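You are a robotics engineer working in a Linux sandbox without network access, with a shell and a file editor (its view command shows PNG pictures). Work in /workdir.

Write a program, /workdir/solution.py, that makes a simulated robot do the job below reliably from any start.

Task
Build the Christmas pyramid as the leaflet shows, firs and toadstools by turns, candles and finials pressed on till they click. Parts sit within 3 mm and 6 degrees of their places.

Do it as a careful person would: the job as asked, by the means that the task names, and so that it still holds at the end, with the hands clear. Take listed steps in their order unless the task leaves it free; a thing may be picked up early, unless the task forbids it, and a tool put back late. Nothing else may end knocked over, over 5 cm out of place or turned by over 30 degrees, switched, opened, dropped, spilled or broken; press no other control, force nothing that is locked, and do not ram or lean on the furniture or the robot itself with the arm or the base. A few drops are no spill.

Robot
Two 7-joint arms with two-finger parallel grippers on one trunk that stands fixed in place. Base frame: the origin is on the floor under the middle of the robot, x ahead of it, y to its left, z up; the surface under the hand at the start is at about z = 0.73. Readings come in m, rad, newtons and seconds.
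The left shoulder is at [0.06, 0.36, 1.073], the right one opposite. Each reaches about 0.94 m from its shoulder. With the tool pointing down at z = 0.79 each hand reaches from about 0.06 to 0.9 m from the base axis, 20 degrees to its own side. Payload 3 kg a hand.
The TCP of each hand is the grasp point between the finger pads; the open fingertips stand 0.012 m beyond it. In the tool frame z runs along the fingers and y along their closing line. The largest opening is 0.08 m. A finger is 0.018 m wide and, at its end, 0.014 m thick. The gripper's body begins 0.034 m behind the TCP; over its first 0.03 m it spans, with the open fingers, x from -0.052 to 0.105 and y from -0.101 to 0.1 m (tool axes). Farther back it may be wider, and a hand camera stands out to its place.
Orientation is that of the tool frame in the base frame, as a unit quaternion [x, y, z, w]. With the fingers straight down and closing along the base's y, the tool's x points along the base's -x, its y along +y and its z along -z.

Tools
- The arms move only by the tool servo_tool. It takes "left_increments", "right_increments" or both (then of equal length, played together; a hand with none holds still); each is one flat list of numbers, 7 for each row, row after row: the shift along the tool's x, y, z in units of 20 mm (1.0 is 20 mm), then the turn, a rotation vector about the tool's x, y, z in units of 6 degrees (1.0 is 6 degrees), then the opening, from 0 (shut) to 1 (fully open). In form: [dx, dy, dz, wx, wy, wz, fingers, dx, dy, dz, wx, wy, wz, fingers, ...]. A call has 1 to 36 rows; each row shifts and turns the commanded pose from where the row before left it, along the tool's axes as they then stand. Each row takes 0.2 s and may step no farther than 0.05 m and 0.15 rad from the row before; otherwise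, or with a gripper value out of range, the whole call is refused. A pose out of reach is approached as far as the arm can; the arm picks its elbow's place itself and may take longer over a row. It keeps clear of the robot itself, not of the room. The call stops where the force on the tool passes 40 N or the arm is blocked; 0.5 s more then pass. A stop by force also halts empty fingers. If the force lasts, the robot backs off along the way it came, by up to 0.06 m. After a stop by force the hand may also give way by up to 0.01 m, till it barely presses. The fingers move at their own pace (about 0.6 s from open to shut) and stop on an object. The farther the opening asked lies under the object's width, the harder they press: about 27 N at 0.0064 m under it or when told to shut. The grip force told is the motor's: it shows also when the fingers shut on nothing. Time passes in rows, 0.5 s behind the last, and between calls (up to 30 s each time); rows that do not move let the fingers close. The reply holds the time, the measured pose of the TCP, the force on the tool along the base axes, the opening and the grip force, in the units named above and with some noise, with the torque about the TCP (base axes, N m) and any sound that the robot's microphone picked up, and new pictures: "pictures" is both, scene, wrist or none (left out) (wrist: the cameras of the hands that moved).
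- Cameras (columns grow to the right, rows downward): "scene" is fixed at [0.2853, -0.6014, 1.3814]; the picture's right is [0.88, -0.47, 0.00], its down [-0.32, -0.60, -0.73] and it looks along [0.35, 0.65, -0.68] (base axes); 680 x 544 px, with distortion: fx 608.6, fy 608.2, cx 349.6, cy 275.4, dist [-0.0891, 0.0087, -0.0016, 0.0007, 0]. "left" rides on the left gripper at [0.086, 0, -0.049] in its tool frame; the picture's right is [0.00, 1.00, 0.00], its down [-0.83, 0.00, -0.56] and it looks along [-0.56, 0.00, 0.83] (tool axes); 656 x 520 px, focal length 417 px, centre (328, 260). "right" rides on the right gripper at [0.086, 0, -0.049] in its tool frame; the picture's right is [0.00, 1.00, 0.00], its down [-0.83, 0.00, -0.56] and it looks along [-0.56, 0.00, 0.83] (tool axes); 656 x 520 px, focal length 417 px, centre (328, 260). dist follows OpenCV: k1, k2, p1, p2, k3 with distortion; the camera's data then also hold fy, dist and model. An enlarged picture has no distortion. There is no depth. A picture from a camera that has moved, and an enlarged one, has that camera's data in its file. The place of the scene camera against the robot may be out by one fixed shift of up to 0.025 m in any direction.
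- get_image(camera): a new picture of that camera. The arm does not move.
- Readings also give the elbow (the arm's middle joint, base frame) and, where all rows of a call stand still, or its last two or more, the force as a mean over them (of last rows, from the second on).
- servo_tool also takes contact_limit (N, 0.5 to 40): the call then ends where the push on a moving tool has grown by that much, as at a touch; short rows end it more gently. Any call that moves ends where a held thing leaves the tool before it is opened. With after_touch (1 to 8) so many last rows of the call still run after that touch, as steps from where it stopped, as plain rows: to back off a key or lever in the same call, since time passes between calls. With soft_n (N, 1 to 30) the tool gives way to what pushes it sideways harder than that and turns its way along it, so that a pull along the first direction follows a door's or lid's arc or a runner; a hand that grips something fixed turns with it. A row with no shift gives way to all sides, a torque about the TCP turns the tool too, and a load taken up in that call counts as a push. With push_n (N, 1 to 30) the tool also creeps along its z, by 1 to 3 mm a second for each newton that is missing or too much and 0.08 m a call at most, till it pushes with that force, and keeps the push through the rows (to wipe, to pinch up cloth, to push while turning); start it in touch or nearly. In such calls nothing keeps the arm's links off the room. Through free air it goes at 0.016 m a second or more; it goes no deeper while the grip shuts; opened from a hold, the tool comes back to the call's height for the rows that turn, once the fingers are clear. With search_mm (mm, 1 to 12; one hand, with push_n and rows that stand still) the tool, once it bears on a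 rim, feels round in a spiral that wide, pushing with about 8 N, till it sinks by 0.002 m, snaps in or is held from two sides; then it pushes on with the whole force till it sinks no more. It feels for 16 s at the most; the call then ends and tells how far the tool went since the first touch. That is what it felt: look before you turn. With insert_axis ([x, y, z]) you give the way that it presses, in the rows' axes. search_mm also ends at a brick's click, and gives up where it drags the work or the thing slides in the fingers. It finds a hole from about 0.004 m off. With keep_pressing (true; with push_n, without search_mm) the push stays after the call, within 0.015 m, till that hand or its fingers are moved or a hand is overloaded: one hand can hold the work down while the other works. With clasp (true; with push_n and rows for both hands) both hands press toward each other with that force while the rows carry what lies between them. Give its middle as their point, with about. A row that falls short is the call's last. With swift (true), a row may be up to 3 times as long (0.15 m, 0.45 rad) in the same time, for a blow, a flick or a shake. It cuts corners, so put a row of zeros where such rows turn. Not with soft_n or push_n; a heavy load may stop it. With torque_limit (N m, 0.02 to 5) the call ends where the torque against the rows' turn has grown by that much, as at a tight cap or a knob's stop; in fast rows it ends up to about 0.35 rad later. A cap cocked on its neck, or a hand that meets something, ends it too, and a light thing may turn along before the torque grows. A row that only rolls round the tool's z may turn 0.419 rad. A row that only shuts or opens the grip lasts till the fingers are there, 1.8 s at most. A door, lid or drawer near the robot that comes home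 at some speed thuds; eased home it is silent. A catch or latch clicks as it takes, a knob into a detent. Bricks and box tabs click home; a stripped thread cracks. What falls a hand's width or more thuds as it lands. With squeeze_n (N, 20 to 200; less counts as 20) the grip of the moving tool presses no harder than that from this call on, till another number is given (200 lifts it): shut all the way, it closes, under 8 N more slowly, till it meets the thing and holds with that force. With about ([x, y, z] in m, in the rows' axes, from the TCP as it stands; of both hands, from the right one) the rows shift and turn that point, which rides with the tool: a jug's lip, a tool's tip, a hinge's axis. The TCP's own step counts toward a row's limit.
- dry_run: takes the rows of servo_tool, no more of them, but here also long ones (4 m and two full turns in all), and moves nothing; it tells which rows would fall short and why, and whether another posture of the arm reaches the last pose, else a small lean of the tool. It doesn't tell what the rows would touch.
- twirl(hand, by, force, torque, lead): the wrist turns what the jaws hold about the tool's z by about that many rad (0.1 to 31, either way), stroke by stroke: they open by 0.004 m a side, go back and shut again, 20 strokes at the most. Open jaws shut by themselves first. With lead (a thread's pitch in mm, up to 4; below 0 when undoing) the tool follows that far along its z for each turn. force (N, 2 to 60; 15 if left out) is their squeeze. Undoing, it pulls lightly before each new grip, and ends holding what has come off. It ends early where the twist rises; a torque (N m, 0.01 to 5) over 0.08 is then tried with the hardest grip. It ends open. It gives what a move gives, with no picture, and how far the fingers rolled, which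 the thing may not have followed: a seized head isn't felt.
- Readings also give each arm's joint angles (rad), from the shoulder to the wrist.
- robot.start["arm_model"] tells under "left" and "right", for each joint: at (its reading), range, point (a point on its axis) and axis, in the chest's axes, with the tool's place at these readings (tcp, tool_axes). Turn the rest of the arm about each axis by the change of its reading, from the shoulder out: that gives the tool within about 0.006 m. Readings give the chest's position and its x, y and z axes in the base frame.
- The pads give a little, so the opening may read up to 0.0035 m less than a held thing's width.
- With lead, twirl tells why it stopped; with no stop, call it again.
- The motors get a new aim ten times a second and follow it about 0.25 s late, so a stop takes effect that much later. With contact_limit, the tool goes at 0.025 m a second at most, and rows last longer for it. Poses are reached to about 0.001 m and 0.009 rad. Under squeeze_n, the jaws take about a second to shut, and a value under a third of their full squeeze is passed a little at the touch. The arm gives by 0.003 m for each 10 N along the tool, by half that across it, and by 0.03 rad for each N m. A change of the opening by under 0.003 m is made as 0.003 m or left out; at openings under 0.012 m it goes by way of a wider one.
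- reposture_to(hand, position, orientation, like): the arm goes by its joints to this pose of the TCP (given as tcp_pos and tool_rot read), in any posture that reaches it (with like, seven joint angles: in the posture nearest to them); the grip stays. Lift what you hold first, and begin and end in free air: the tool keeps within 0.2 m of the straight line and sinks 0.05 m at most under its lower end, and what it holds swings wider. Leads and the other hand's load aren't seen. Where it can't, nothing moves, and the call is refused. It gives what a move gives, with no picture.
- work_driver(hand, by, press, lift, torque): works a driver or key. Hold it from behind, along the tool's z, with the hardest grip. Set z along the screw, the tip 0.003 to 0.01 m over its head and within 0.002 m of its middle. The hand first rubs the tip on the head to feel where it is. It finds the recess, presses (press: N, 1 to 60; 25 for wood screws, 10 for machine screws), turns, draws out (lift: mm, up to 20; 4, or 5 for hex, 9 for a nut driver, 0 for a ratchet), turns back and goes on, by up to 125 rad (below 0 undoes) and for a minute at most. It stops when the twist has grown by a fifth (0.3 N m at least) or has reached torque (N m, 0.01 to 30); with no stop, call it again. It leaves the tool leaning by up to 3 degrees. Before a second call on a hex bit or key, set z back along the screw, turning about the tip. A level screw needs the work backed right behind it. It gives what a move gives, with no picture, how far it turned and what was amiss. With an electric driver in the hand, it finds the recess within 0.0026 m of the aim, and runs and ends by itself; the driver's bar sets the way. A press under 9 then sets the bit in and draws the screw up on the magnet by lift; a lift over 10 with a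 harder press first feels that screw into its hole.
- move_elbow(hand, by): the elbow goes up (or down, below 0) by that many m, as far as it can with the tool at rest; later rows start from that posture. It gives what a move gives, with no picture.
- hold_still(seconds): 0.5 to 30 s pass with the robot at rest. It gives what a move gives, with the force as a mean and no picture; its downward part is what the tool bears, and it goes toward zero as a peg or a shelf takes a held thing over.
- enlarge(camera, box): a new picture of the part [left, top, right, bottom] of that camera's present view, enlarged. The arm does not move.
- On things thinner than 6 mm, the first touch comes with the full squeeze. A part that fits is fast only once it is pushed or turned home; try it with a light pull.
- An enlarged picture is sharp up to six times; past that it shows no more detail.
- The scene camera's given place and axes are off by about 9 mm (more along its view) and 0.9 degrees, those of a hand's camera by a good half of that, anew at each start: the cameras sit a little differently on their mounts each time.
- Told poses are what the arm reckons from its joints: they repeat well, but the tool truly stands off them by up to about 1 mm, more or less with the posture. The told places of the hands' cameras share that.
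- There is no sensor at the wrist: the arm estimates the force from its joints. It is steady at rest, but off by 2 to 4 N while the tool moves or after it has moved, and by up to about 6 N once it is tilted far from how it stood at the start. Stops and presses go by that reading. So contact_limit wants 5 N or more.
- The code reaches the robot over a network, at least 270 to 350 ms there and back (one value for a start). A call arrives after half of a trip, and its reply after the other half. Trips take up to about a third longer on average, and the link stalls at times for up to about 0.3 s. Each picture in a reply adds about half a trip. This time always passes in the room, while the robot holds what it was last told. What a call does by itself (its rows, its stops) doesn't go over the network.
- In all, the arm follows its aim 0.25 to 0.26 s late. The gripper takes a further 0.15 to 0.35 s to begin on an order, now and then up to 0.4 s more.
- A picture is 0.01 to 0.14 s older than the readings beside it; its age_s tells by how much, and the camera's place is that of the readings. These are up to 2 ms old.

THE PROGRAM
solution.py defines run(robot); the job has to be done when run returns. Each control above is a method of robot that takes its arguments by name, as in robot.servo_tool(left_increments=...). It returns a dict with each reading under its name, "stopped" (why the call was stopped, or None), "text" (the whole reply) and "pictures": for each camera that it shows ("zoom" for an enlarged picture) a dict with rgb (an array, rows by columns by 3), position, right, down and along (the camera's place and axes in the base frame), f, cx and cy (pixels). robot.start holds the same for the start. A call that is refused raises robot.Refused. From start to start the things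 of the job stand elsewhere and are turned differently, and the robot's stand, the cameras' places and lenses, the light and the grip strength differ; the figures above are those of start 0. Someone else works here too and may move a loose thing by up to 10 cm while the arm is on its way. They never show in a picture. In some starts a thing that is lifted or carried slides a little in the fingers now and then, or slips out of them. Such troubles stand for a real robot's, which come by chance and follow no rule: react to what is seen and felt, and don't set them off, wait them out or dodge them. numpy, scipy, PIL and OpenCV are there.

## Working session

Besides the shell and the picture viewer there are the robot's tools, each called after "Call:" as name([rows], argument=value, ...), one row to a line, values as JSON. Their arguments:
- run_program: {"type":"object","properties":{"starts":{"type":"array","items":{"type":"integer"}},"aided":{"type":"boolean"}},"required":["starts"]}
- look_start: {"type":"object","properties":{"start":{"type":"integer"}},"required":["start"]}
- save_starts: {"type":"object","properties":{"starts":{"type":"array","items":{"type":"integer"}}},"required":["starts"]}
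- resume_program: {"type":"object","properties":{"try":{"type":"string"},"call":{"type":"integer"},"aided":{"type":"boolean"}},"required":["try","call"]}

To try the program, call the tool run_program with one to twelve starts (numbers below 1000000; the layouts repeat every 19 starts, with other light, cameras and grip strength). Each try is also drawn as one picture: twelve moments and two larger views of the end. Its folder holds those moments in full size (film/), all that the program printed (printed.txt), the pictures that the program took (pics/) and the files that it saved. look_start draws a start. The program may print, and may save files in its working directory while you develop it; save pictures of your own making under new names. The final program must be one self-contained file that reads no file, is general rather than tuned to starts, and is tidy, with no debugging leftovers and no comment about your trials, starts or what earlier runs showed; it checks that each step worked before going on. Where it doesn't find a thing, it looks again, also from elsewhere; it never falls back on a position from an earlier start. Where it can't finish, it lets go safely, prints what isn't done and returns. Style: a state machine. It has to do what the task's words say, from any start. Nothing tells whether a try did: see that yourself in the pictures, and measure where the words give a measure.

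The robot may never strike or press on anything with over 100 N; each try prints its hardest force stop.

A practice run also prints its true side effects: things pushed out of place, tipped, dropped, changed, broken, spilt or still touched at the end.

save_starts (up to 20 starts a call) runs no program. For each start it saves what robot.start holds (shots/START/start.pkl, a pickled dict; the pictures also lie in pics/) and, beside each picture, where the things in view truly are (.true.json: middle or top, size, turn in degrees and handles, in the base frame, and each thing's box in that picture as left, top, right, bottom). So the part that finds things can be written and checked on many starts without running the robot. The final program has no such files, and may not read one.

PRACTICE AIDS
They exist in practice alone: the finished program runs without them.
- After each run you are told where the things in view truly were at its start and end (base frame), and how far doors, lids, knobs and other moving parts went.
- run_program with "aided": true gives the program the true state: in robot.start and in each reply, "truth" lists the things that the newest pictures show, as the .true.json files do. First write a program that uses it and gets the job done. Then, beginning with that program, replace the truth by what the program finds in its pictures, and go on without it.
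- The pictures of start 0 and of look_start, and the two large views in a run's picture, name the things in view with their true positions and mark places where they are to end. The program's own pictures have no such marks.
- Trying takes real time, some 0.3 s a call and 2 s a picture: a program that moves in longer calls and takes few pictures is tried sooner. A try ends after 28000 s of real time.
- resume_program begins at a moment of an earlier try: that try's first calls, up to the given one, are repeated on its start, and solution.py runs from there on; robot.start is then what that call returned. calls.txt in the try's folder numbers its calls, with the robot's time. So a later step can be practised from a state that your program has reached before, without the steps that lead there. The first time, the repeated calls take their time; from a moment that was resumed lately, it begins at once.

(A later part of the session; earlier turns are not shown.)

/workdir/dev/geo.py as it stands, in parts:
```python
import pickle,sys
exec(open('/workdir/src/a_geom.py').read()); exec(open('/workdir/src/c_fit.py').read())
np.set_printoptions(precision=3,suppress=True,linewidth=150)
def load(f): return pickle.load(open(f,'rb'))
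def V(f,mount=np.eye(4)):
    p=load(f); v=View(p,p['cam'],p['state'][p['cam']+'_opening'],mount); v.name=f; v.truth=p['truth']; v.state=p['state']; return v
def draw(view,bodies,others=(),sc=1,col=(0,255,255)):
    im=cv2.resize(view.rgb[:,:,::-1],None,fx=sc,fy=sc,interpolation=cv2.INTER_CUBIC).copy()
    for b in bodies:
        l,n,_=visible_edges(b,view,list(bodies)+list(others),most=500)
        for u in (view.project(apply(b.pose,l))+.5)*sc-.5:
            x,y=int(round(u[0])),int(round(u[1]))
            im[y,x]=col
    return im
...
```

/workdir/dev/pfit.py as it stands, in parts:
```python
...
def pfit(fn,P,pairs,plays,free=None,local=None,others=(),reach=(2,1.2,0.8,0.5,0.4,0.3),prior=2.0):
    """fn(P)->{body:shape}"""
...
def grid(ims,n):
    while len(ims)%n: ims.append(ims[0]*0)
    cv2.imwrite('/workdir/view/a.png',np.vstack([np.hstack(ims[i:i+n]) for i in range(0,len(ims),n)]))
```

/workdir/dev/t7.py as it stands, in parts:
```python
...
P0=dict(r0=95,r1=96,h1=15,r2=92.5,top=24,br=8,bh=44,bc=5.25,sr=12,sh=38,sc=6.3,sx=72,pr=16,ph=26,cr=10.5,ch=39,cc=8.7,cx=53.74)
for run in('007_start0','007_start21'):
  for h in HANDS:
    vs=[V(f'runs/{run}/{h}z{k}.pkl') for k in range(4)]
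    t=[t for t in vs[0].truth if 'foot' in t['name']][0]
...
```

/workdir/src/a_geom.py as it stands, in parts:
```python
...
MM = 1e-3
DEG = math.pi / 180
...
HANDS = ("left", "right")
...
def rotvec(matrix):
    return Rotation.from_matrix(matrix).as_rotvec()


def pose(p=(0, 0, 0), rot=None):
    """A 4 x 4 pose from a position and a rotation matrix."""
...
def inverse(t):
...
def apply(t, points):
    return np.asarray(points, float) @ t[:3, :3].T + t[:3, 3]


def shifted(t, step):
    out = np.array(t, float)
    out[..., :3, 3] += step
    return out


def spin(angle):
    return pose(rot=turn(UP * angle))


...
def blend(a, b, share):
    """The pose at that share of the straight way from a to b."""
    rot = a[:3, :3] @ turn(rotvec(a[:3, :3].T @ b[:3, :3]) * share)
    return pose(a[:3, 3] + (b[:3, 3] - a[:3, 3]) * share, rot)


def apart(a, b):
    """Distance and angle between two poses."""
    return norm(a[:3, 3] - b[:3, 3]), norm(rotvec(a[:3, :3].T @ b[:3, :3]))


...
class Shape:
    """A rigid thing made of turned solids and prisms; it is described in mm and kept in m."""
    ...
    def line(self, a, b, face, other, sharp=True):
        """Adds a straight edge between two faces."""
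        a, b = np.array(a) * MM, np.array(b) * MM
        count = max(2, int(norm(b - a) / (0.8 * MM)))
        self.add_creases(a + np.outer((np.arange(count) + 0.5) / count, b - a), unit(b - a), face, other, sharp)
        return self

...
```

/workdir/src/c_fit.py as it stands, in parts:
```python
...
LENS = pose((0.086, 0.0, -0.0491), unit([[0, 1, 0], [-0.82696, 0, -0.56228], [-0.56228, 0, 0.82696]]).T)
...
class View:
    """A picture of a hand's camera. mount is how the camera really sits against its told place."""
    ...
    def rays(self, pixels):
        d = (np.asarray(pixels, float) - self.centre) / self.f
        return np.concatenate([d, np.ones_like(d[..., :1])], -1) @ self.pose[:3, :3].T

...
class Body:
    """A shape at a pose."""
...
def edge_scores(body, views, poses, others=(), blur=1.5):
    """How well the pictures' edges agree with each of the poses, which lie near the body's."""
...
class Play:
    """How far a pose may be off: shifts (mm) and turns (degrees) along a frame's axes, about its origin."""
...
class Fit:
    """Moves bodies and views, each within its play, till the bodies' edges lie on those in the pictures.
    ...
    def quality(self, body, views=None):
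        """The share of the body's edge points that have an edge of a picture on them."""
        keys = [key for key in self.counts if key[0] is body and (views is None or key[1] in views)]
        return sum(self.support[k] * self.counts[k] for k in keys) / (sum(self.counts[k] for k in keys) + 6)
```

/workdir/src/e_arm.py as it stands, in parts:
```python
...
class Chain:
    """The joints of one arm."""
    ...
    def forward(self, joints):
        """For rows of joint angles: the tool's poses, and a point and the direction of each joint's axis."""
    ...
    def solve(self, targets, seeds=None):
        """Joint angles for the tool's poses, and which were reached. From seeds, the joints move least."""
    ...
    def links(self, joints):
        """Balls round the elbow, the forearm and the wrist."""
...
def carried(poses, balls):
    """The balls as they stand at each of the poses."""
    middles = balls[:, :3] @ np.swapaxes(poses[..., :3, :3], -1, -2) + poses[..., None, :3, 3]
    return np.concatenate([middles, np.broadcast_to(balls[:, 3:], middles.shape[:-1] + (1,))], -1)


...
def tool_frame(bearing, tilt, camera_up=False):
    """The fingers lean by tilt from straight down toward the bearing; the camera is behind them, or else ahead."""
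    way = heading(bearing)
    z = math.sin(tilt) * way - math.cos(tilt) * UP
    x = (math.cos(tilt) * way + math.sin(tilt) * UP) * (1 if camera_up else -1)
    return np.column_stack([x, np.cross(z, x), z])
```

```bash
cd /workdir; cat > src/g_hand.py <<'EOF'


# ------------------------------------------------------------------ driving a hand

class Trouble(Exception):
    """A step did not work out; the message says what was seen or felt."""


class Hand:
    """One arm with its gripper and camera. load is the thing that it holds, and grasp its pose in the tool."""

    def __init__(self, robot, name):
        self.robot, self.name = robot, name
        self.side = 1 if name == "left" else -1
        self.chain = Chain(robot.start, name)
        self.mount, self.offset = np.eye(4), np.zeros(3)
        self.load, self.grasp, self.heard = None, None, ""
        self.read(robot.start)
        self.jaws = self.opening

    def read(self, reply):
        key = self.name + "_"
        self.told = pose(reply[key + "tcp_pos"], Rotation.from_quat(reply[key + "tool_rot"]).as_matrix())
        self.joints = np.array(reply[key + "joint angles"])
        self.opening, self.force = reply[key + "opening"], np.array(reply[key + "force"])
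        self.reply, self.stopped = reply, reply.get("stopped")
        self.view = None
        if self.name in (reply.get("pictures") or {}):
            self.view = View(reply["pictures"][self.name], self.name, self.opening, self.mount)
            self.offset = self.view.tool[:3, 3] - self.told[:3, 3]

    @property
    def tool(self):
        return self.view.tool if self.view else shifted(self.told, self.offset)

    def rows(self, start, end, pace):
        distance, angle = apart(start, end)
        count = max(1, math.ceil(max(distance / pace, angle / min(0.12, pace * 8)) - 0.01))
        poses = [blend(start, end, k / count) for k in range(count + 1)]
        steps = [inverse(a) @ b for a, b in zip(poses, poses[1:])]
        return [[*(step[:3, 3] / 0.02), *(rotvec(step[:3, :3]) / (6 * DEG))] for step in steps]

    def play(self, rows, picture=False, **options):
        for first in range(0, len(rows), 36):
            flat = [float(v) for row in rows[first:first + 36] for v in (*row, min(1.0, self.jaws / 0.08))]
            if picture and first + 36 >= len(rows):
                options["pictures"] = "wrist"
            self.read(self.robot.servo_tool(**{self.name + "_increments": flat}, **options))
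            if self.stopped:
                break

    def glide(self, *legs, picture=False, **options):
        """Moves the tool along straight legs, each a pose and the length of a row."""
        starts = [self.tool] + [end for end, _ in legs]
        self.play([row for start, leg in zip(starts, legs) for row in self.rows(start, *leg)], picture, **options)

    def set_jaws(self, opening, picture=False):
        self.jaws = opening
        self.play([[0] * 6], picture)

    def swing(self, joints):
        """Moves straight from posture to posture."""
        tool = self.chain.forward(joints)[0][0]
        self.read(self.robot.reposture_to(hand=self.name, position=tool[:3, 3].tolist(), like=joints.tolist(),
                                          orientation=Rotation.from_matrix(tool[:3, :3]).as_quat().tolist()))

    def look(self):
        """A picture from where the hand stands."""
        if self.view is None:
            self.read({**self.reply, "pictures": self.robot.get_image(camera=self.name)["pictures"]})
        return self.view

    def balls(self):
        """Balls round the arm and the hand, for the other arm to keep clear of."""
        hand = np.array([(0, y, -0.07, 0.07) for y in (-0.07, 0, 0.07)] + [(0, 0, 0, 0.07), (0.08, 0, -0.06, 0.04)])
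        return np.vstack([self.chain.links(self.joints)[0], carried(self.tool, hand)])
EOF
cat > dev/e5.py <<'EOF'

import pickle
def save(view,name,truth):
    p=view.raw; pickle.dump(dict(pic=p,hand=view.hand,opening=view.opening,truth=truth),open(name+'.pkl','wb'))
def viewpoints(point,distance,bearing,tilt):
    out=[]
    for db in(0,15,-15,30,-30):
        for dt in(0,10,20,30,45):
            for dd in(0,0.04,0.08):
                rot=tool_frame(bearing+db*DEG,tilt+dt*DEG)
                eye=point-rot@LENS[:3,2]*(distance+dd)
                out.append((abs(db)/15+dt/10+dd/0.04,pose(eye-rot@LENS[:3,3],rot)))
    return np.array([p for _,p in sorted(out,key=lambda x:x[0])])
def run(robot):
    H={h:Hand(robot,h) for h in HANDS}
    F=np.array([t for t in robot.start['truth'] if 'foot' in t['name']][0]['centre'])
    def park(h):
        q,ok=h.chain.solve(pose((0.40,0.47*h.side,1.1),tool_frame(0,0))); h.swing(q[0])
    park(H['right'])
    for h in H.values():
        s=h.side
        for k,(dx,dy,b,tl,d) in enumerate([(0,0,-45,0,.34),(0,0.04,20,-15,.34),(-.03,.24,35,-5,.38),(-.04,.38,5,-20,.40),(-.03,.28,-30,-10,.38)]):
            T=viewpoints(F+(dx,dy*s,0),d,b*s*DEG,tl*DEG); q,ok=h.chain.solve(T); ok&=T[:,2,3]>0.97
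            i=np.argmax(ok); t0=h.reply['t']; dq=np.abs(q[i]-h.joints).max(); h.swing(q[i]); t1=h.reply['t']
            r=robot.get_image(camera=h.name)
            pickle.dump(dict(pic=r['pictures'][h.name],hand=h.name,opening=h.opening,truth=r['truth']),open(f'{h.name}{k}.pkl','wb'))
            if TEST:
                v=View(r['pictures'][h.name],h.name,0); h.set_jaws(.08,True)
                print(h.name,k,i,'dq %.2f t %.1f'%(dq,t1-t0),'qerr %.3f'%np.abs(q[i]-h.joints).max(),'err',np.round((v.tool[:3,3]-T[i][:3,3])*1e3,1),'later',np.round((h.tool[:3,3]-v.tool[:3,3])*1e3,1))
        if TEST and s==1:
            for d in [(0,0,0),(0,0,0),(.5,0,0),(.5,0,0),(-1,0,0),(0,1,0),(0,-2,0),(0,0,-3),(3,0,0),(0,0,10),(0,0,-20),(0,0,0),(0,0,0),(-10,10,0),(0,0,0)]:
                a=h.tool; t0=h.reply['t']; h.glide((shifted(a,np.array(d)*MM),0.004),picture=True); print(d,np.round((h.tool[:3,3]-a[:3,3])*1e3,2),np.round(rotvec(h.tool[:3,:3]@a[:3,:3].T)/DEG,2),'%.1f'%(h.reply['t']-t0))
            print(h.reply['text'])
        park(h)
    print('t',h.reply['t'])
EOF
(cat src/a_geom.py src/b_parts.py src/c_fit.py src/e_arm.py src/g_hand.py dev/e5.py; echo TEST=True) > solution.py
```

```text
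(no output)
```

Call:
run_program(starts=[2], aided=true)

```text
start 2: the program ran to its end; ended at 73 s after 48 calls; force stops 0; side effects: none; picture: runs/008_start2/film.png
truly, at the start (base frame, m): pyramid foot middle [0.778, 0.012, 0.752], turned -15.0 degrees; pyramid turntable middle [0.793, 0.246, 0.829], turned -1.0 degrees; little fir middle [0.705, 0.442, 0.739], turned -2.0 degrees; toadstool middle [0.67, 0.235, 0.761], turned -90.0 degrees; little fir middle [0.67, 0.285, 0.768], turned -90.0 degrees; toadstool middle [0.629, 0.124, 0.743], turned -2.0 degrees; cross beam middle [0.605, 0.26, 0.754], turned -90.0 degrees; turned pillar middle [0.682, -0.172, 0.814], turned -89.0 degrees; turned pillar middle [0.617, -0.173, 0.814], turned -89.0 degrees; vane wheel middle [0.777, -0.281, 0.774], turned -89.0 degrees; red finial middle [0.615, -0.25, 0.751], turned -89.0 degrees; red finial middle [0.61, -0.371, 0.749], turned -45.0 degrees; pyramid candle middle [0.664, -0.227, 0.775], turned -89.0 degrees; pyramid candle middle [0.665, -0.271, 0.775], turned -89.0 degrees; pyramid candle middle [0.665, -0.315, 0.775], turned -89.0 degrees; pyramid candle middle [0.666, -0.359, 0.775], turned -89.0 degrees
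truly, at the end (base frame, m): pyramid foot middle [0.778, 0.012, 0.752], turned -15.0 degrees; pyramid turntable middle [0.793, 0.246, 0.829], turned -1.0 degrees; little fir middle [0.705, 0.442, 0.739], turned -2.0 degrees; toadstool middle [0.67, 0.235, 0.761], turned -90.0 degrees; little fir middle [0.67, 0.285, 0.768], turned -90.0 degrees; toadstool middle [0.629, 0.124, 0.743], turned -2.0 degrees; cross beam middle [0.605, 0.26, 0.754], turned -90.0 degrees; turned pillar middle [0.682, -0.172, 0.814], turned -89.0 degrees; turned pillar middle [0.617, -0.173, 0.814], turned -89.0 degrees; vane wheel middle [0.777, -0.281, 0.774], turned -89.0 degrees; red finial middle [0.615, -0.25, 0.751], turned -89.0 degrees; red finial middle [0.61, -0.371, 0.749], turned -45.0 degrees; pyramid candle middle [0.664, -0.227, 0.775], turned -89.0 degrees; pyramid candle middle [0.665, -0.271, 0.775], turned -89.0 degrees; pyramid candle middle [0.665, -0.315, 0.775], turned -89.0 degrees; pyramid candle middle [0.666, -0.359, 0.775], turned -89.0 degrees
left 0 0 dq 0.75 t 4.1 qerr 0.007 err [ 1.2  0.1 -0.3] later [ 0.   0.1 -0. ]
left 1 2 dq 1.24 t 3.0 qerr 0.012 err [ 0.8 -0.1  0.1] later [-0.1 -0.   0. ]
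left 2 0 dq 0.48 t 2.9 qerr 0.039 err [ 0.7 -1.3  0.5] later [-0.1  0.9 -0.3]
left 3 0 dq 0.82 t 2.3 qerr 0.047 err [ 1.  -0.   0.2] later [ 0.  -0.2  0.1]
left 4 0 dq 0.45 t 2.1 qerr 0.020 err [ 1.5 -0.1  0.2] later [-0.6  0.  -0.3]
(0, 0, 0) [0.  0.  0.1] [0. 0. 0.] 1.3
(0, 0, 0) [ 0.   0.  -0.1] [0. 0. 0.] 1.2
(0.5, 0, 0) [0.  0.  0.1] [-0. -0.  0.] 1.3
(0.5, 0, 0) [ 1.18  0.11 -0.22] [-0.    0.02  0.01] 1.2
(-1, 0, 0) [-1.07 -0.19  0.23] [-0.   -0.03  0.  ] 1.2
(0, 1, 0) [-0.42  0.89 -0.11] [-0.01  0.02 -0.  ] 1.2
(0, -2, 0) [ 0.62 -2.49  0.31] [ 0.01 -0.02 -0.  ] 1.2
(0, 0, -3) [-0.15  0.24 -3.88] [0.02 0.06 0.02] 1.3
(3, 0, 0) [2.74 0.37 0.66] [-0.03 -0.03  0.  ] 1.2
(0, 0, 10) [-0.12  0.08  9.79] [-0.    0.01 -0.02] 1.7
(0, 0, -20) [  0.35  -0.23 -19.4 ] [ 0.03 -0.02  0.03] 2.0
(0, 0, 0) [-0.01 -0.01  0.1 ] [-0.01  0.   -0.01] 1.2
(0, 0, 0) [-0. -0. -0.] [-0.  0. -0.] 1.3
(-10, 10, 0) [-10.62  10.28  -0.51] [-0.03  0.02  0.01] 1.9
(0, 0, 0) [ 0.09 -0.22  0.1 ] [ 0.01 -0.   -0.03] 1.2
t: 43.6
left_tcp_pos: [0.6716, 0.3408, 1.0225]
left_tool_rot: [0.258, 0.962, 0.022, -0.083]
left_force: [0.4, 1.0, 1.2]
left_mean force: [0.46, 0.96, 1.23]
left_ft_torque: [0.14, -0.05, -0.05]
left_opening: 0.0799
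left_grasp_force: 0.0
left_joint angles: [0.003, 0.323, 0.058, 1.733, -0.101, 1.241, -0.424]
left_elbow: [0.2391, 0.355, 1.346]
right_tcp_pos: [0.3999, -0.4701, 1.1]
right_tool_rot: [0.0, 1.0, 0.0, 0.0]
right_force: [-1.3, -0.7, 1.4]
right_mean force: [-1.33, -0.65, 1.42]
right_ft_torque: [0.14, -0.11, 0.16]
right_opening: 0.0799
right_grasp_force: 0.0
right_joint angles: [-0.185, -0.627, -0.112, 2.585, -0.072, 1.18, -0.248]
right_elbow: [-0.058, -0.347, 1.377]
left joints allow a turn about the tool's z of: [3.316, -2.618]
chest position: [0.0001, 0.0002, 1.0729]
chest axes: [[1.0, 0.0, 0.0], [0.0, 1.0, 0.0], [0.0, 0.0, 1.0]]
right 0 0 dq 1.20 t 48.4 qerr 0.022 err [ 0.2 -0.2  0.2] later [-0.1  1.2 -0.1]
right 1 2 dq 1.22 t 2.9 qerr 0.005 err [ 0.1  0.7 -0.7] later [-0.1 -0.1  0.1]
right 2 0 dq 0.53 t 2.8 qerr 0.033 err [ 0.2  2.1 -0.8] later [ 0.4 -1.2  1. ]
right 3 0 dq 0.82 t 2.3 qerr 0.009 err [ 0.   0.6 -0.2] later [0. 0. 0.]
right 4 0 dq 0.47 t 2.0 qerr 0.006 err [ 0.2  1.3 -0.3] later [ 0.  -0.  -0.1]
t 72.6
```

```bash
cd /workdir; (cat src/a_geom.py src/b_parts.py src/c_fit.py src/e_arm.py src/g_hand.py dev/e5.py; echo TEST=False) > solution.py
```

```text
(no output)
```

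Call:
run_program(starts=[25,32,53,66], aided=true)

```text
start 25: the program ran to its end; ended at 39 s after 23 calls; force stops 0; side effects: none; picture: runs/009_start25/film.png
truly, at the start (base frame, m): pyramid foot middle [0.759, 0.187, 0.752], turned -87.0 degrees; pyramid turntable middle [0.824, 0.395, 0.829], turned 84.0 degrees; little fir middle [0.706, 0.609, 0.758], turned 11.0 degrees; toadstool middle [0.737, 0.436, 0.761], turned -91.0 degrees; little fir middle [0.737, 0.486, 0.768], turned -91.0 degrees; toadstool middle [0.736, 0.386, 0.761], turned -91.0 degrees; cross beam middle [0.672, 0.462, 0.754], turned -91.0 degrees; turned pillar middle [0.71, 0.035, 0.814], turned -90.0 degrees; turned pillar middle [0.645, 0.035, 0.814], turned -90.0 degrees; vane wheel middle [0.803, -0.075, 0.774], turned -90.0 degrees; red finial middle [0.628, -0.007, 0.749], turned -39.0 degrees; red finial middle [0.641, -0.19, 0.739], turned 96.0 degrees; pyramid candle middle [0.691, -0.02, 0.775], turned -90.0 degrees; pyramid candle middle [0.691, -0.064, 0.775], turned -90.0 degrees; pyramid candle middle [0.691, -0.108, 0.775], turned -90.0 degrees; pyramid candle middle [0.691, -0.152, 0.775], turned -90.0 degrees
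truly, at the end (base frame, m): pyramid foot middle [0.759, 0.187, 0.752], turned -87.0 degrees; pyramid turntable middle [0.824, 0.395, 0.829], turned 84.0 degrees; little fir middle [0.706, 0.609, 0.758], turned 11.0 degrees; toadstool middle [0.737, 0.436, 0.761], turned -91.0 degrees; little fir middle [0.737, 0.486, 0.768], turned -91.0 degrees; toadstool middle [0.736, 0.386, 0.761], turned -91.0 degrees; cross beam middle [0.672, 0.462, 0.754], turned -91.0 degrees; turned pillar middle [0.71, 0.035, 0.814], turned -90.0 degrees; turned pillar middle [0.645, 0.035, 0.814], turned -90.0 degrees; vane wheel middle [0.803, -0.075, 0.774], turned -90.0 degrees; red finial middle [0.628, -0.007, 0.749], turned -39.0 degrees; red finial middle [0.641, -0.19, 0.739], turned 96.0 degrees; pyramid candle middle [0.691, -0.02, 0.775], turned -90.0 degrees; pyramid candle middle [0.691, -0.064, 0.775], turned -90.0 degrees; pyramid candle middle [0.691, -0.108, 0.775], turned -90.0 degrees; pyramid candle middle [0.691, -0.152, 0.775], turned -90.0 degrees
t 38.6

start 32: the program ran to its end; ended at 36 s after 23 calls; force stops 0; side effects: none; picture: runs/009_start32/film.png
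truly, at the start (base frame, m): pyramid foot middle [0.737, 0.055, 0.752], turned -91.0 degrees; pyramid turntable middle [0.796, 0.239, 0.829], turned 76.0 degrees; little fir middle [0.658, 0.482, 0.739], turned 141.0 degrees; toadstool middle [0.653, 0.286, 0.761], turned -92.0 degrees; little fir middle [0.646, 0.358, 0.768], turned -148.0 degrees; toadstool middle [0.702, 0.252, 0.761], turned -69.0 degrees; cross beam middle [0.545, 0.201, 0.742], turned -65.0 degrees; turned pillar middle [0.687, -0.117, 0.814], turned -94.0 degrees; turned pillar middle [0.622, -0.112, 0.814], turned -94.0 degrees; vane wheel middle [0.771, -0.234, 0.774], turned -94.0 degrees; red finial middle [0.634, -0.166, 0.749], turned 12.0 degrees; red finial middle [0.608, -0.321, 0.749], turned -29.0 degrees; pyramid candle middle [0.664, -0.17, 0.775], turned -94.0 degrees; pyramid candle middle [0.66, -0.214, 0.775], turned -94.0 degrees; pyramid candle middle [0.657, -0.258, 0.775], turned -94.0 degrees; pyramid candle middle [0.654, -0.302, 0.775], turned -94.0 degrees
truly, at the end (base frame, m): pyramid foot middle [0.737, 0.055, 0.752], turned -91.0 degrees; pyramid turntable middle [0.796, 0.239, 0.829], turned 76.0 degrees; little fir middle [0.658, 0.482, 0.739], turned 141.0 degrees; toadstool middle [0.653, 0.286, 0.761], turned -92.0 degrees; little fir middle [0.646, 0.358, 0.768], turned -148.0 degrees; toadstool middle [0.702, 0.252, 0.761], turned -69.0 degrees; cross beam middle [0.545, 0.201, 0.742], turned -65.0 degrees; turned pillar middle [0.687, -0.117, 0.814], turned -94.0 degrees; turned pillar middle [0.622, -0.112, 0.814], turned -94.0 degrees; vane wheel middle [0.771, -0.234, 0.774], turned -94.0 degrees; red finial middle [0.634, -0.166, 0.749],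 turned 12.0 degrees; red finial middle [0.608, -0.321, 0.749], turned -29.0 degrees; pyramid candle middle [0.664, -0.17, 0.775], turned -94.0 degrees; pyramid candle middle [0.66, -0.214, 0.775], turned -94.0 degrees; pyramid candle middle [0.657, -0.258, 0.775], turned -94.0 degrees; pyramid candle middle [0.654, -0.302, 0.775], turned -94.0 degrees
t 35.4

start 53: the program ran to its end; ended at 38 s after 23 calls; force stops 0; side effects: none; picture: runs/009_start53/film.png
truly, at the start (base frame, m): pyramid foot middle [0.753, 0.07, 0.752], turned -6.0 degrees; pyramid turntable middle [0.793, 0.28, 0.829], turned -56.0 degrees; little fir middle [0.653, 0.397, 0.768], turned -129.0 degrees; toadstool middle [0.627, 0.255, 0.761], turned -86.0 degrees; little fir middle [0.661, 0.339, 0.768], turned -91.0 degrees; toadstool middle [0.597, 0.178, 0.743], turned -13.0 degrees; cross beam middle [0.803, 0.388, 0.746], turned 177.0 degrees; turned pillar middle [0.666, -0.107, 0.814], turned -89.0 degrees; turned pillar middle [0.601, -0.109, 0.814], turned -89.0 degrees; vane wheel middle [0.762, -0.215, 0.774], turned -89.0 degrees; red finial middle [0.538, -0.199, 0.739], turned 117.0 degrees; red finial middle [0.581, -0.299, 0.749], turned 123.0 degrees; pyramid candle middle [0.648, -0.163, 0.775], turned -89.0 degrees; pyramid candle middle [0.649, -0.207, 0.775], turned -89.0 degrees; pyramid candle middle [0.651, -0.251, 0.775], turned -89.0 degrees; pyramid candle middle [0.652, -0.295, 0.775], turned -89.0 degrees
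truly, at the end (base frame, m): pyramid foot middle [0.753, 0.07, 0.752], turned -6.0 degrees; pyramid turntable middle [0.793, 0.28, 0.829], turned -56.0 degrees; little fir middle [0.653, 0.397, 0.768], turned -129.0 degrees; toadstool middle [0.627, 0.255, 0.761], turned -86.0 degrees; little fir middle [0.661, 0.339, 0.768], turned -91.0 degrees; toadstool middle [0.597, 0.178, 0.743], turned -13.0 degrees; cross beam middle [0.803, 0.388, 0.746], turned 177.0 degrees; turned pillar middle [0.666, -0.107, 0.814], turned -89.0 degrees; turned pillar middle [0.601, -0.109, 0.814], turned -89.0 degrees; vane wheel middle [0.762, -0.215, 0.774], turned -89.0 degrees; red finial middle [0.538, -0.199, 0.739], turned 117.0 degrees; red finial middle [0.581, -0.299, 0.749], turned 123.0 degrees; pyramid candle middle [0.648, -0.163, 0.775], turned -89.0 degrees; pyramid candle middle [0.649, -0.207, 0.775], turned -89.0 degrees; pyramid candle middle [0.651, -0.251, 0.775], turned -89.0 degrees; pyramid candle middle [0.652, -0.295, 0.775], turned -89.0 degrees
t 37.6

start 66: the program ran to its end; ended at 37 s after 23 calls; force stops 0; side effects: none; picture: runs/009_start66/film.png
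truly, at the start (base frame, m): pyramid foot middle [0.717, 0.103, 0.752], turned -88.0 degrees; pyramid turntable middle [0.767, 0.374, 0.829], turned -90.0 degrees; little fir middle [0.648, 0.501, 0.758], turned -122.0 degrees; toadstool middle [0.67, 0.335, 0.761], turned -90.0 degrees; little fir middle [0.67, 0.385, 0.768], turned -90.0 degrees; toadstool middle [0.619, 0.197, 0.743], turned 11.0 degrees; cross beam middle [0.605, 0.36, 0.754], turned -90.0 degrees; turned pillar middle [0.659, -0.057, 0.814], turned -87.0 degrees; turned pillar middle [0.594, -0.06, 0.814], turned -87.0 degrees; vane wheel middle [0.759, -0.161, 0.774], turned -87.0 degrees; red finial middle [0.599, -0.16, 0.749], turned 119.0 degrees; red finial middle [0.58, -0.335, 0.739], turned -120.0 degrees; pyramid candle middle [0.643, -0.113, 0.775], turned -87.0 degrees; pyramid candle middle [0.646, -0.157, 0.775], turned -87.0 degrees; pyramid candle middle [0.649, -0.2, 0.775], turned -87.0 degrees; pyramid candle middle [0.651, -0.244, 0.775], turned -87.0 degrees
truly, at the end (base frame, m): pyramid foot middle [0.717, 0.103, 0.752], turned -88.0 degrees; pyramid turntable middle [0.767, 0.374, 0.829], turned -90.0 degrees; little fir middle [0.648, 0.501, 0.758], turned -122.0 degrees; toadstool middle [0.67, 0.335, 0.761], turned -90.0 degrees; little fir middle [0.67, 0.385, 0.768], turned -90.0 degrees; toadstool middle [0.619, 0.197, 0.743], turned 11.0 degrees; cross beam middle [0.605, 0.36, 0.754], turned -90.0 degrees; turned pillar middle [0.659, -0.057, 0.814], turned -87.0 degrees; vane wheel middle [0.759, -0.161, 0.774], turned -87.0 degrees; red finial middle [0.599, -0.16, 0.749], turned 119.0 degrees; red finial middle [0.58, -0.335, 0.739], turned -120.0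 degrees; pyramid candle middle [0.643, -0.113, 0.775], turned -87.0 degrees; pyramid candle middle [0.646, -0.157, 0.775], turned -87.0 degrees; pyramid candle middle [0.649, -0.2, 0.775], turned -87.0 degrees; pyramid candle middle [0.651, -0.244, 0.775], turned -87.0 degrees
t 37.0
```

```bash
cd /workdir; python - <<'EOF'
import pickle,cv2,numpy as np
rows=[]
for run,names in (('009_start32',['left0','left1','left2','left3','left4']),('009_start32',['right0','right1','right2','right3','right4']),('009_start25',['left0','left3','right0','right1','right3']),('009_start53',['left0','left3','right0','right1','right3']),('009_start66',['left0','left3','right0','right1','right3'])):
    rows.append(np.hstack([cv2.resize(pickle.load(open(f'runs/{run}/{n}.pkl','rb'))['pic']['rgb'][:,:,::-1],None,fx=.6,fy=.6,interpolation=cv2.INTER_AREA) for n in names]))
cv2.imwrite('view/a.png',np.vstack(rows))
EOF
```

```text
(no output)
```

View /workdir/view/a.png

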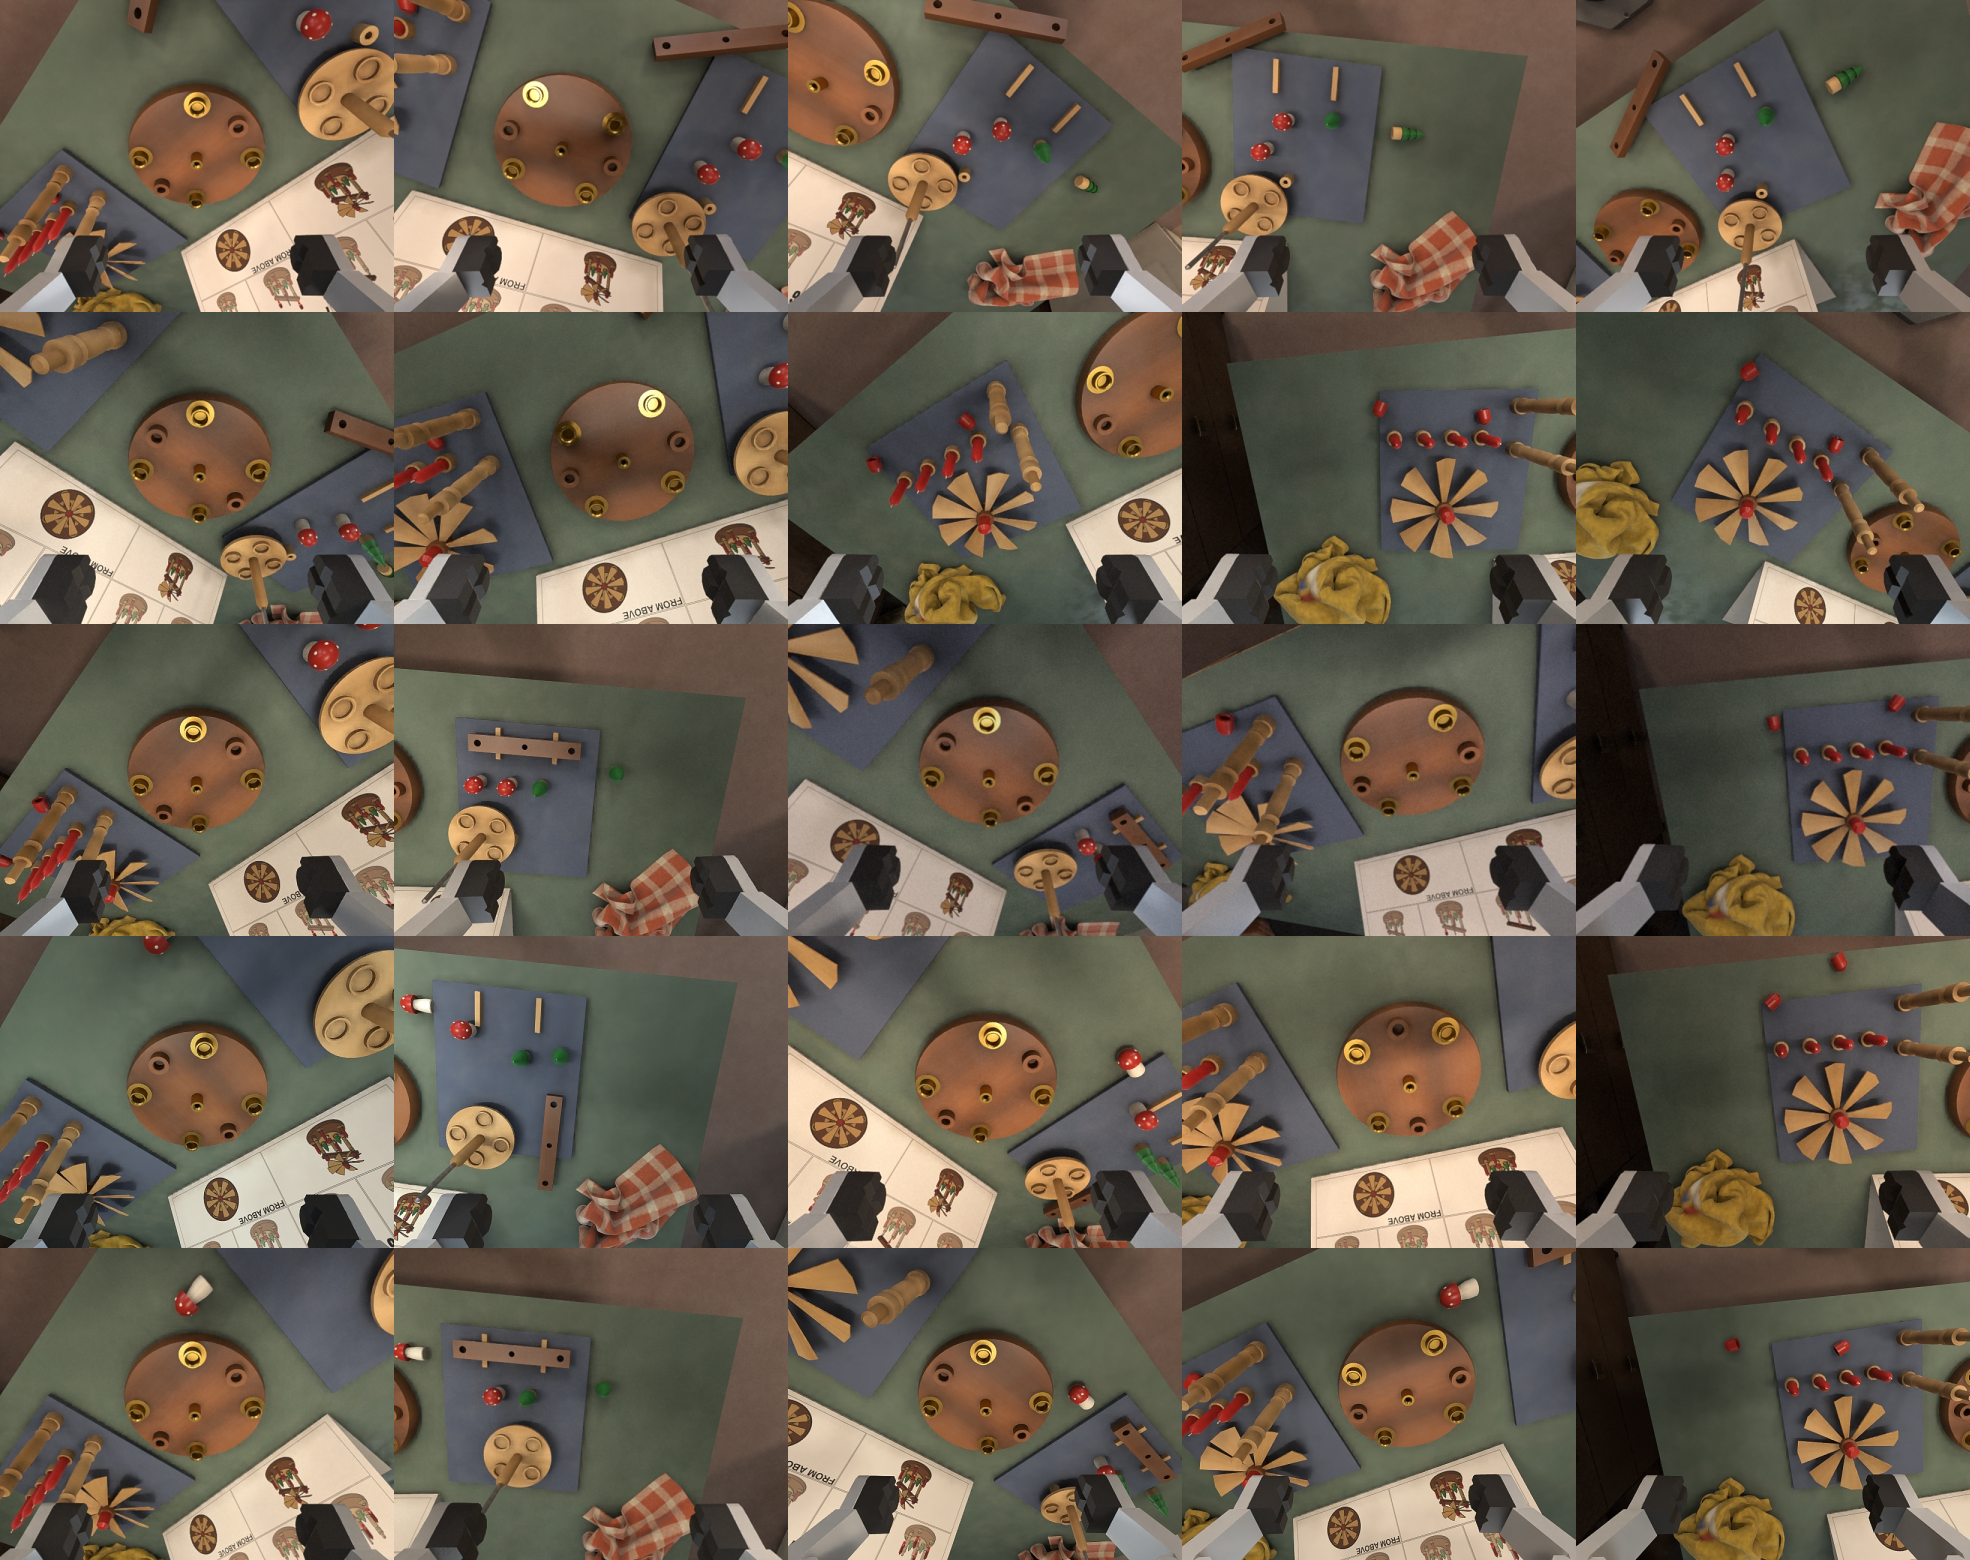

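```bash
cd /workdir; sed -i "s#^exec(open('/workdir/src/a_geom.py').read()); exec(open('/workdir/src/c_fit.py').read())#for _f in ('a_geom','b_parts','c_fit'): exec(open(f'/workdir/src/{_f}.py').read())#; /^def foot_shape(P)/,/^P0=/d" dev/geo.py; cat >> dev/geo.py <<'EOF'
def SV(run,name,mount=np.eye(4)):
    p=load(f'/workdir/runs/{run}/{name}.pkl'); v=View(p['pic'],p['hand'],p['opening'],mount); v.truth=p['truth']; v.name=name; return v
EOF
cat > dev/t15.py <<'EOF'
exec(open('/workdir/dev/pfit.py').read())
vs=[V(f'runs/007_start21/rightz{k}.pkl') for k in range(4)]; fa=V('runs/007_start21/rightfa.pkl'); fb=V('runs/007_start21/rightfb.pkl')
b=Body(FOOT.shape,pose((.778,.012,.73))@spin(-16*DEG)); loc=Play(np.eye(4),5,.6)
for r in(12,2): f=Fit([(b,v) for v in vs],[([b],Play(b.pose,(2,2,.3),(.01,.01,2))),(vs+[fa,fb],loc)]+[([v],Play(v.tool,.5,.06)) for v in vs],local=loc,reach=r*MM)
print(f.quality(b),np.sqrt(np.diag(f.covariance))[6:9]*5)
def onx(v,u,x):
    B=inverse(v.tool); e=apply(B,v.eye); d=B[:3,:3]@v.rays(np.array(u,float)); return (e+d*(x*MM-e[0])/d[0])*1e3
for u,x in(((238,371),9),((368,369),9),((329,192),9),((163,375),9),((272,191),9),((430,192),9),((323,491),-9),((427,489),-9)): print(onx(fa,u,x))
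for u,x in(((1034-656,367),9),((903-656,366),9),((945-656,186),9),((1104-656,369),9),((1000-656,186),9),((850-656,487),-9),((951-656,488),-9)): print(onx(fb,u,x))
EOF
python dev/t15.py
```

```text
0.8762437810945274 [0.996 0.476 0.42 ]
[  9.    -48.611  -6.245]
[  9.    -39.553  -6.101]
[  9.    -48.428   8.513]
[  9.    -53.711  -6.532]
[  9.    -53.04    8.603]
[  9.    -40.327   8.52 ]
[ -9.    -47.928  -5.882]
[ -9.    -39.788  -5.738]
[ 9.    48.818 -5.965]
[ 9.    39.521 -5.891]
[ 9.    48.591  9.174]
[ 9.    53.73  -6.111]
[ 9.    53.083  9.179]
[-9.    40.029 -5.64 ]
[-9.    48.056 -5.72 ]
```

```bash
cd /workdir; cat > dev/t16.py <<'EOF'
exec(open('/workdir/dev/pfit.py').read())
def fingers(P,opening):
    s=Shape(); X=(1,0,0); o=opening/2/MM
    for k in(-1,1):
        Y=lambda y:k*(o+y)
        s.line((8.75,Y(1),P['zr']),(8.75,Y(8),P['zr']),X,(0,0,-1))
        s.line((-8.75,Y(1),P['zf']),(-8.75,Y(7.5),P['zf']),(-1,0,0),(0,0,-1))
        s.line((8.75,Y(P['yb']),-5),(8.75,Y(P['yb']),7),X,X)
        s.line((8.75,Y(P['yo']),-5),(8.75,Y(P['yt']),7),X,(0,k,0))
        s.line((7,Y(2),P['zt']),(7,Y(12),P['zt']),X,(0,0,1))
    s.pieces=[np.array([[0,0,0],[0.001,0.001,0.001]])]
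    return s
P=dict(zr=-5.9,zf=-5.9,yb=8.6,yo=13.6,yt=13.1,zt=10.4)
sets=[]
for run in('007_start0','007_start21'):
    for h in HANDS: sets.append(([V(f'runs/{run}/{h}z{k}.pkl') for k in range(4)],[V(f'runs/{run}/{h}{k}.pkl') for k in range(4)]+[V(f'runs/{run}/{h}f{k}.pkl') for k in 'ab']))
for run in('008_start2','009_start25','009_start32','009_start53','009_start66'):
    for h in HANDS:
        vs=[SV(run,f'{h}{k}') for k in range(5)]; sets.append((vs[:2],vs))
out=[];ims=[]
for fv,gv in sets:
    al=list(dict.fromkeys(fv+gv)); t=[t for t in fv[0].truth if 'foot' in t['name']][0]
    fs={v:Body(fingers(P,.08),v.tool) for v in gv}
    g=np.mgrid[-10:11:1.5,-10:11:1.5,-20:21:2.5].reshape(3,-1).T*MM
    sc=sum(edge_scores(f,[v],shifted(np.tile(f.pose,(len(g),1,1)),-g@v.pose[:3,:3].T),blur=3) for v,f in fs.items())
    for v in al: v.pose=v.told@pose(g[np.argmax(sc)])
    b=Body(FOOT.shape,pose((*t['centre'][:2],.73))@spin(t['yaw']*DEG)); loc=Play(np.eye(4),5,.6)
    pairs=[(f,v) for v,f in fs.items()]
    Fit(pairs,[(al,loc)],local=loc,reach=2*MM)
    pairs+=[(b,v) for v in fv]
    pl=lambda:[([b],Play(b.pose,(2,2,.3),(.01,.01,2))),(al,loc)]+[([v]+([fs[v]] if v in fs else []),Play(v.tool,.5,.06)) for v in fv]
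    f=Fit(pairs,pl(),local=loc,reach=8*MM); q=f.quality(b),np.mean([f.quality(x) for x in fs.values()])
    M=inverse(al[0].told)@al[0].pose; print(np.round(q,2),M[:3,3]*1e3,rotvec(M[:3,:3])/DEG,b.pose[:3,3]*1e3-np.array(t['centre'])*1e3+[0,0,22])
    if len(fv)==4:
        import io,contextlib
        with contextlib.redirect_stdout(io.StringIO()): Q,f=pfit(lambda P:dict.fromkeys(fs.values(),fingers(P,.08)),P,pairs,pl(),local=loc,reach=(.6,.5,.4,.3,.3),prior=.5)
        out.append(list(Q.values())); print('   ',np.array(out[-1]))
    else: ims.append(draw(gv[1],[fs[gv[1]],b]))
print(np.mean(out,0)); grid(ims[:3],3)
EOF
python dev/t16.py
```

```text
[0.86 0.83] [ 0.863 -4.265  2.552] [ 0.097 -0.14   0.005] [ 0.906 -0.941  0.401]
    [-5.95  -5.9    8.529 13.398 13.315 10.341]
[0.87 0.83] [3.883 4.423 7.771] [0.162 0.106 0.097] [1.574 0.339 0.542]
    [-6.032 -5.936  8.542 13.418 13.315 10.233]
[0.88 0.86] [ 1.694 -5.455  0.674] [-0.237  0.322  0.079] [ 0.882 -1.381  0.454]
    [-6.001 -5.9    8.567 13.398 13.272 10.308]
[0.87 0.89] [ 1.89  -2.603 -5.591] [-0.073  0.136  0.186] [ 1.567 -1.036 -0.056]
    [-6.022 -5.945  8.52  13.389 13.276 10.244]
[0.9  0.92] [ 3.579 -5.273 -3.451] [ 0.353 -0.282  0.242] [ 1.43  -1.059 -0.002]
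[0.88 0.88] [-3.353 -1.982  6.304] [ 0.043 -0.123 -0.459] [ 0.231  0.908 -0.097]
[0.88 0.95] [-2.3    0.957 -5.241] [0.031 0.431 0.914] [-0.136 -1.471  0.009]
[0.87 0.92] [-6.783  6.802  0.492] [-0.575  0.267 -0.264] [ 0.538  0.309 -0.037]
[0.86 0.92] [-0.684 -0.795 -6.835] [-0.146  0.259  0.188] [0.695 0.021 0.248]
[0.87 0.91] [-1.638  2.466  8.418] [ 0.159 -0.327 -0.006] [ 0.406 -0.409  0.221]
[0.86 0.92] [ 0.193 -5.02   3.143] [ 0.114 -0.113 -0.047] [ 1.826 -0.337  0.073]
[0.9  0.94] [-2.127  3.292  5.062] [-0.271  0.015  0.076] [ 0.691  0.787 -0.017]
[0.32 0.72] [ 1.877 -9.636  2.903] [-2.986 -0.769  0.249] [ 0.307 -0.34  -0.008]
[0.92 0.93] [ -1.871   1.609 -11.911] [-0.19  -0.044  0.259] [ 1.107  1.47  -0.564]
[-6.001 -5.92   8.539 13.401 13.294 10.281]
```

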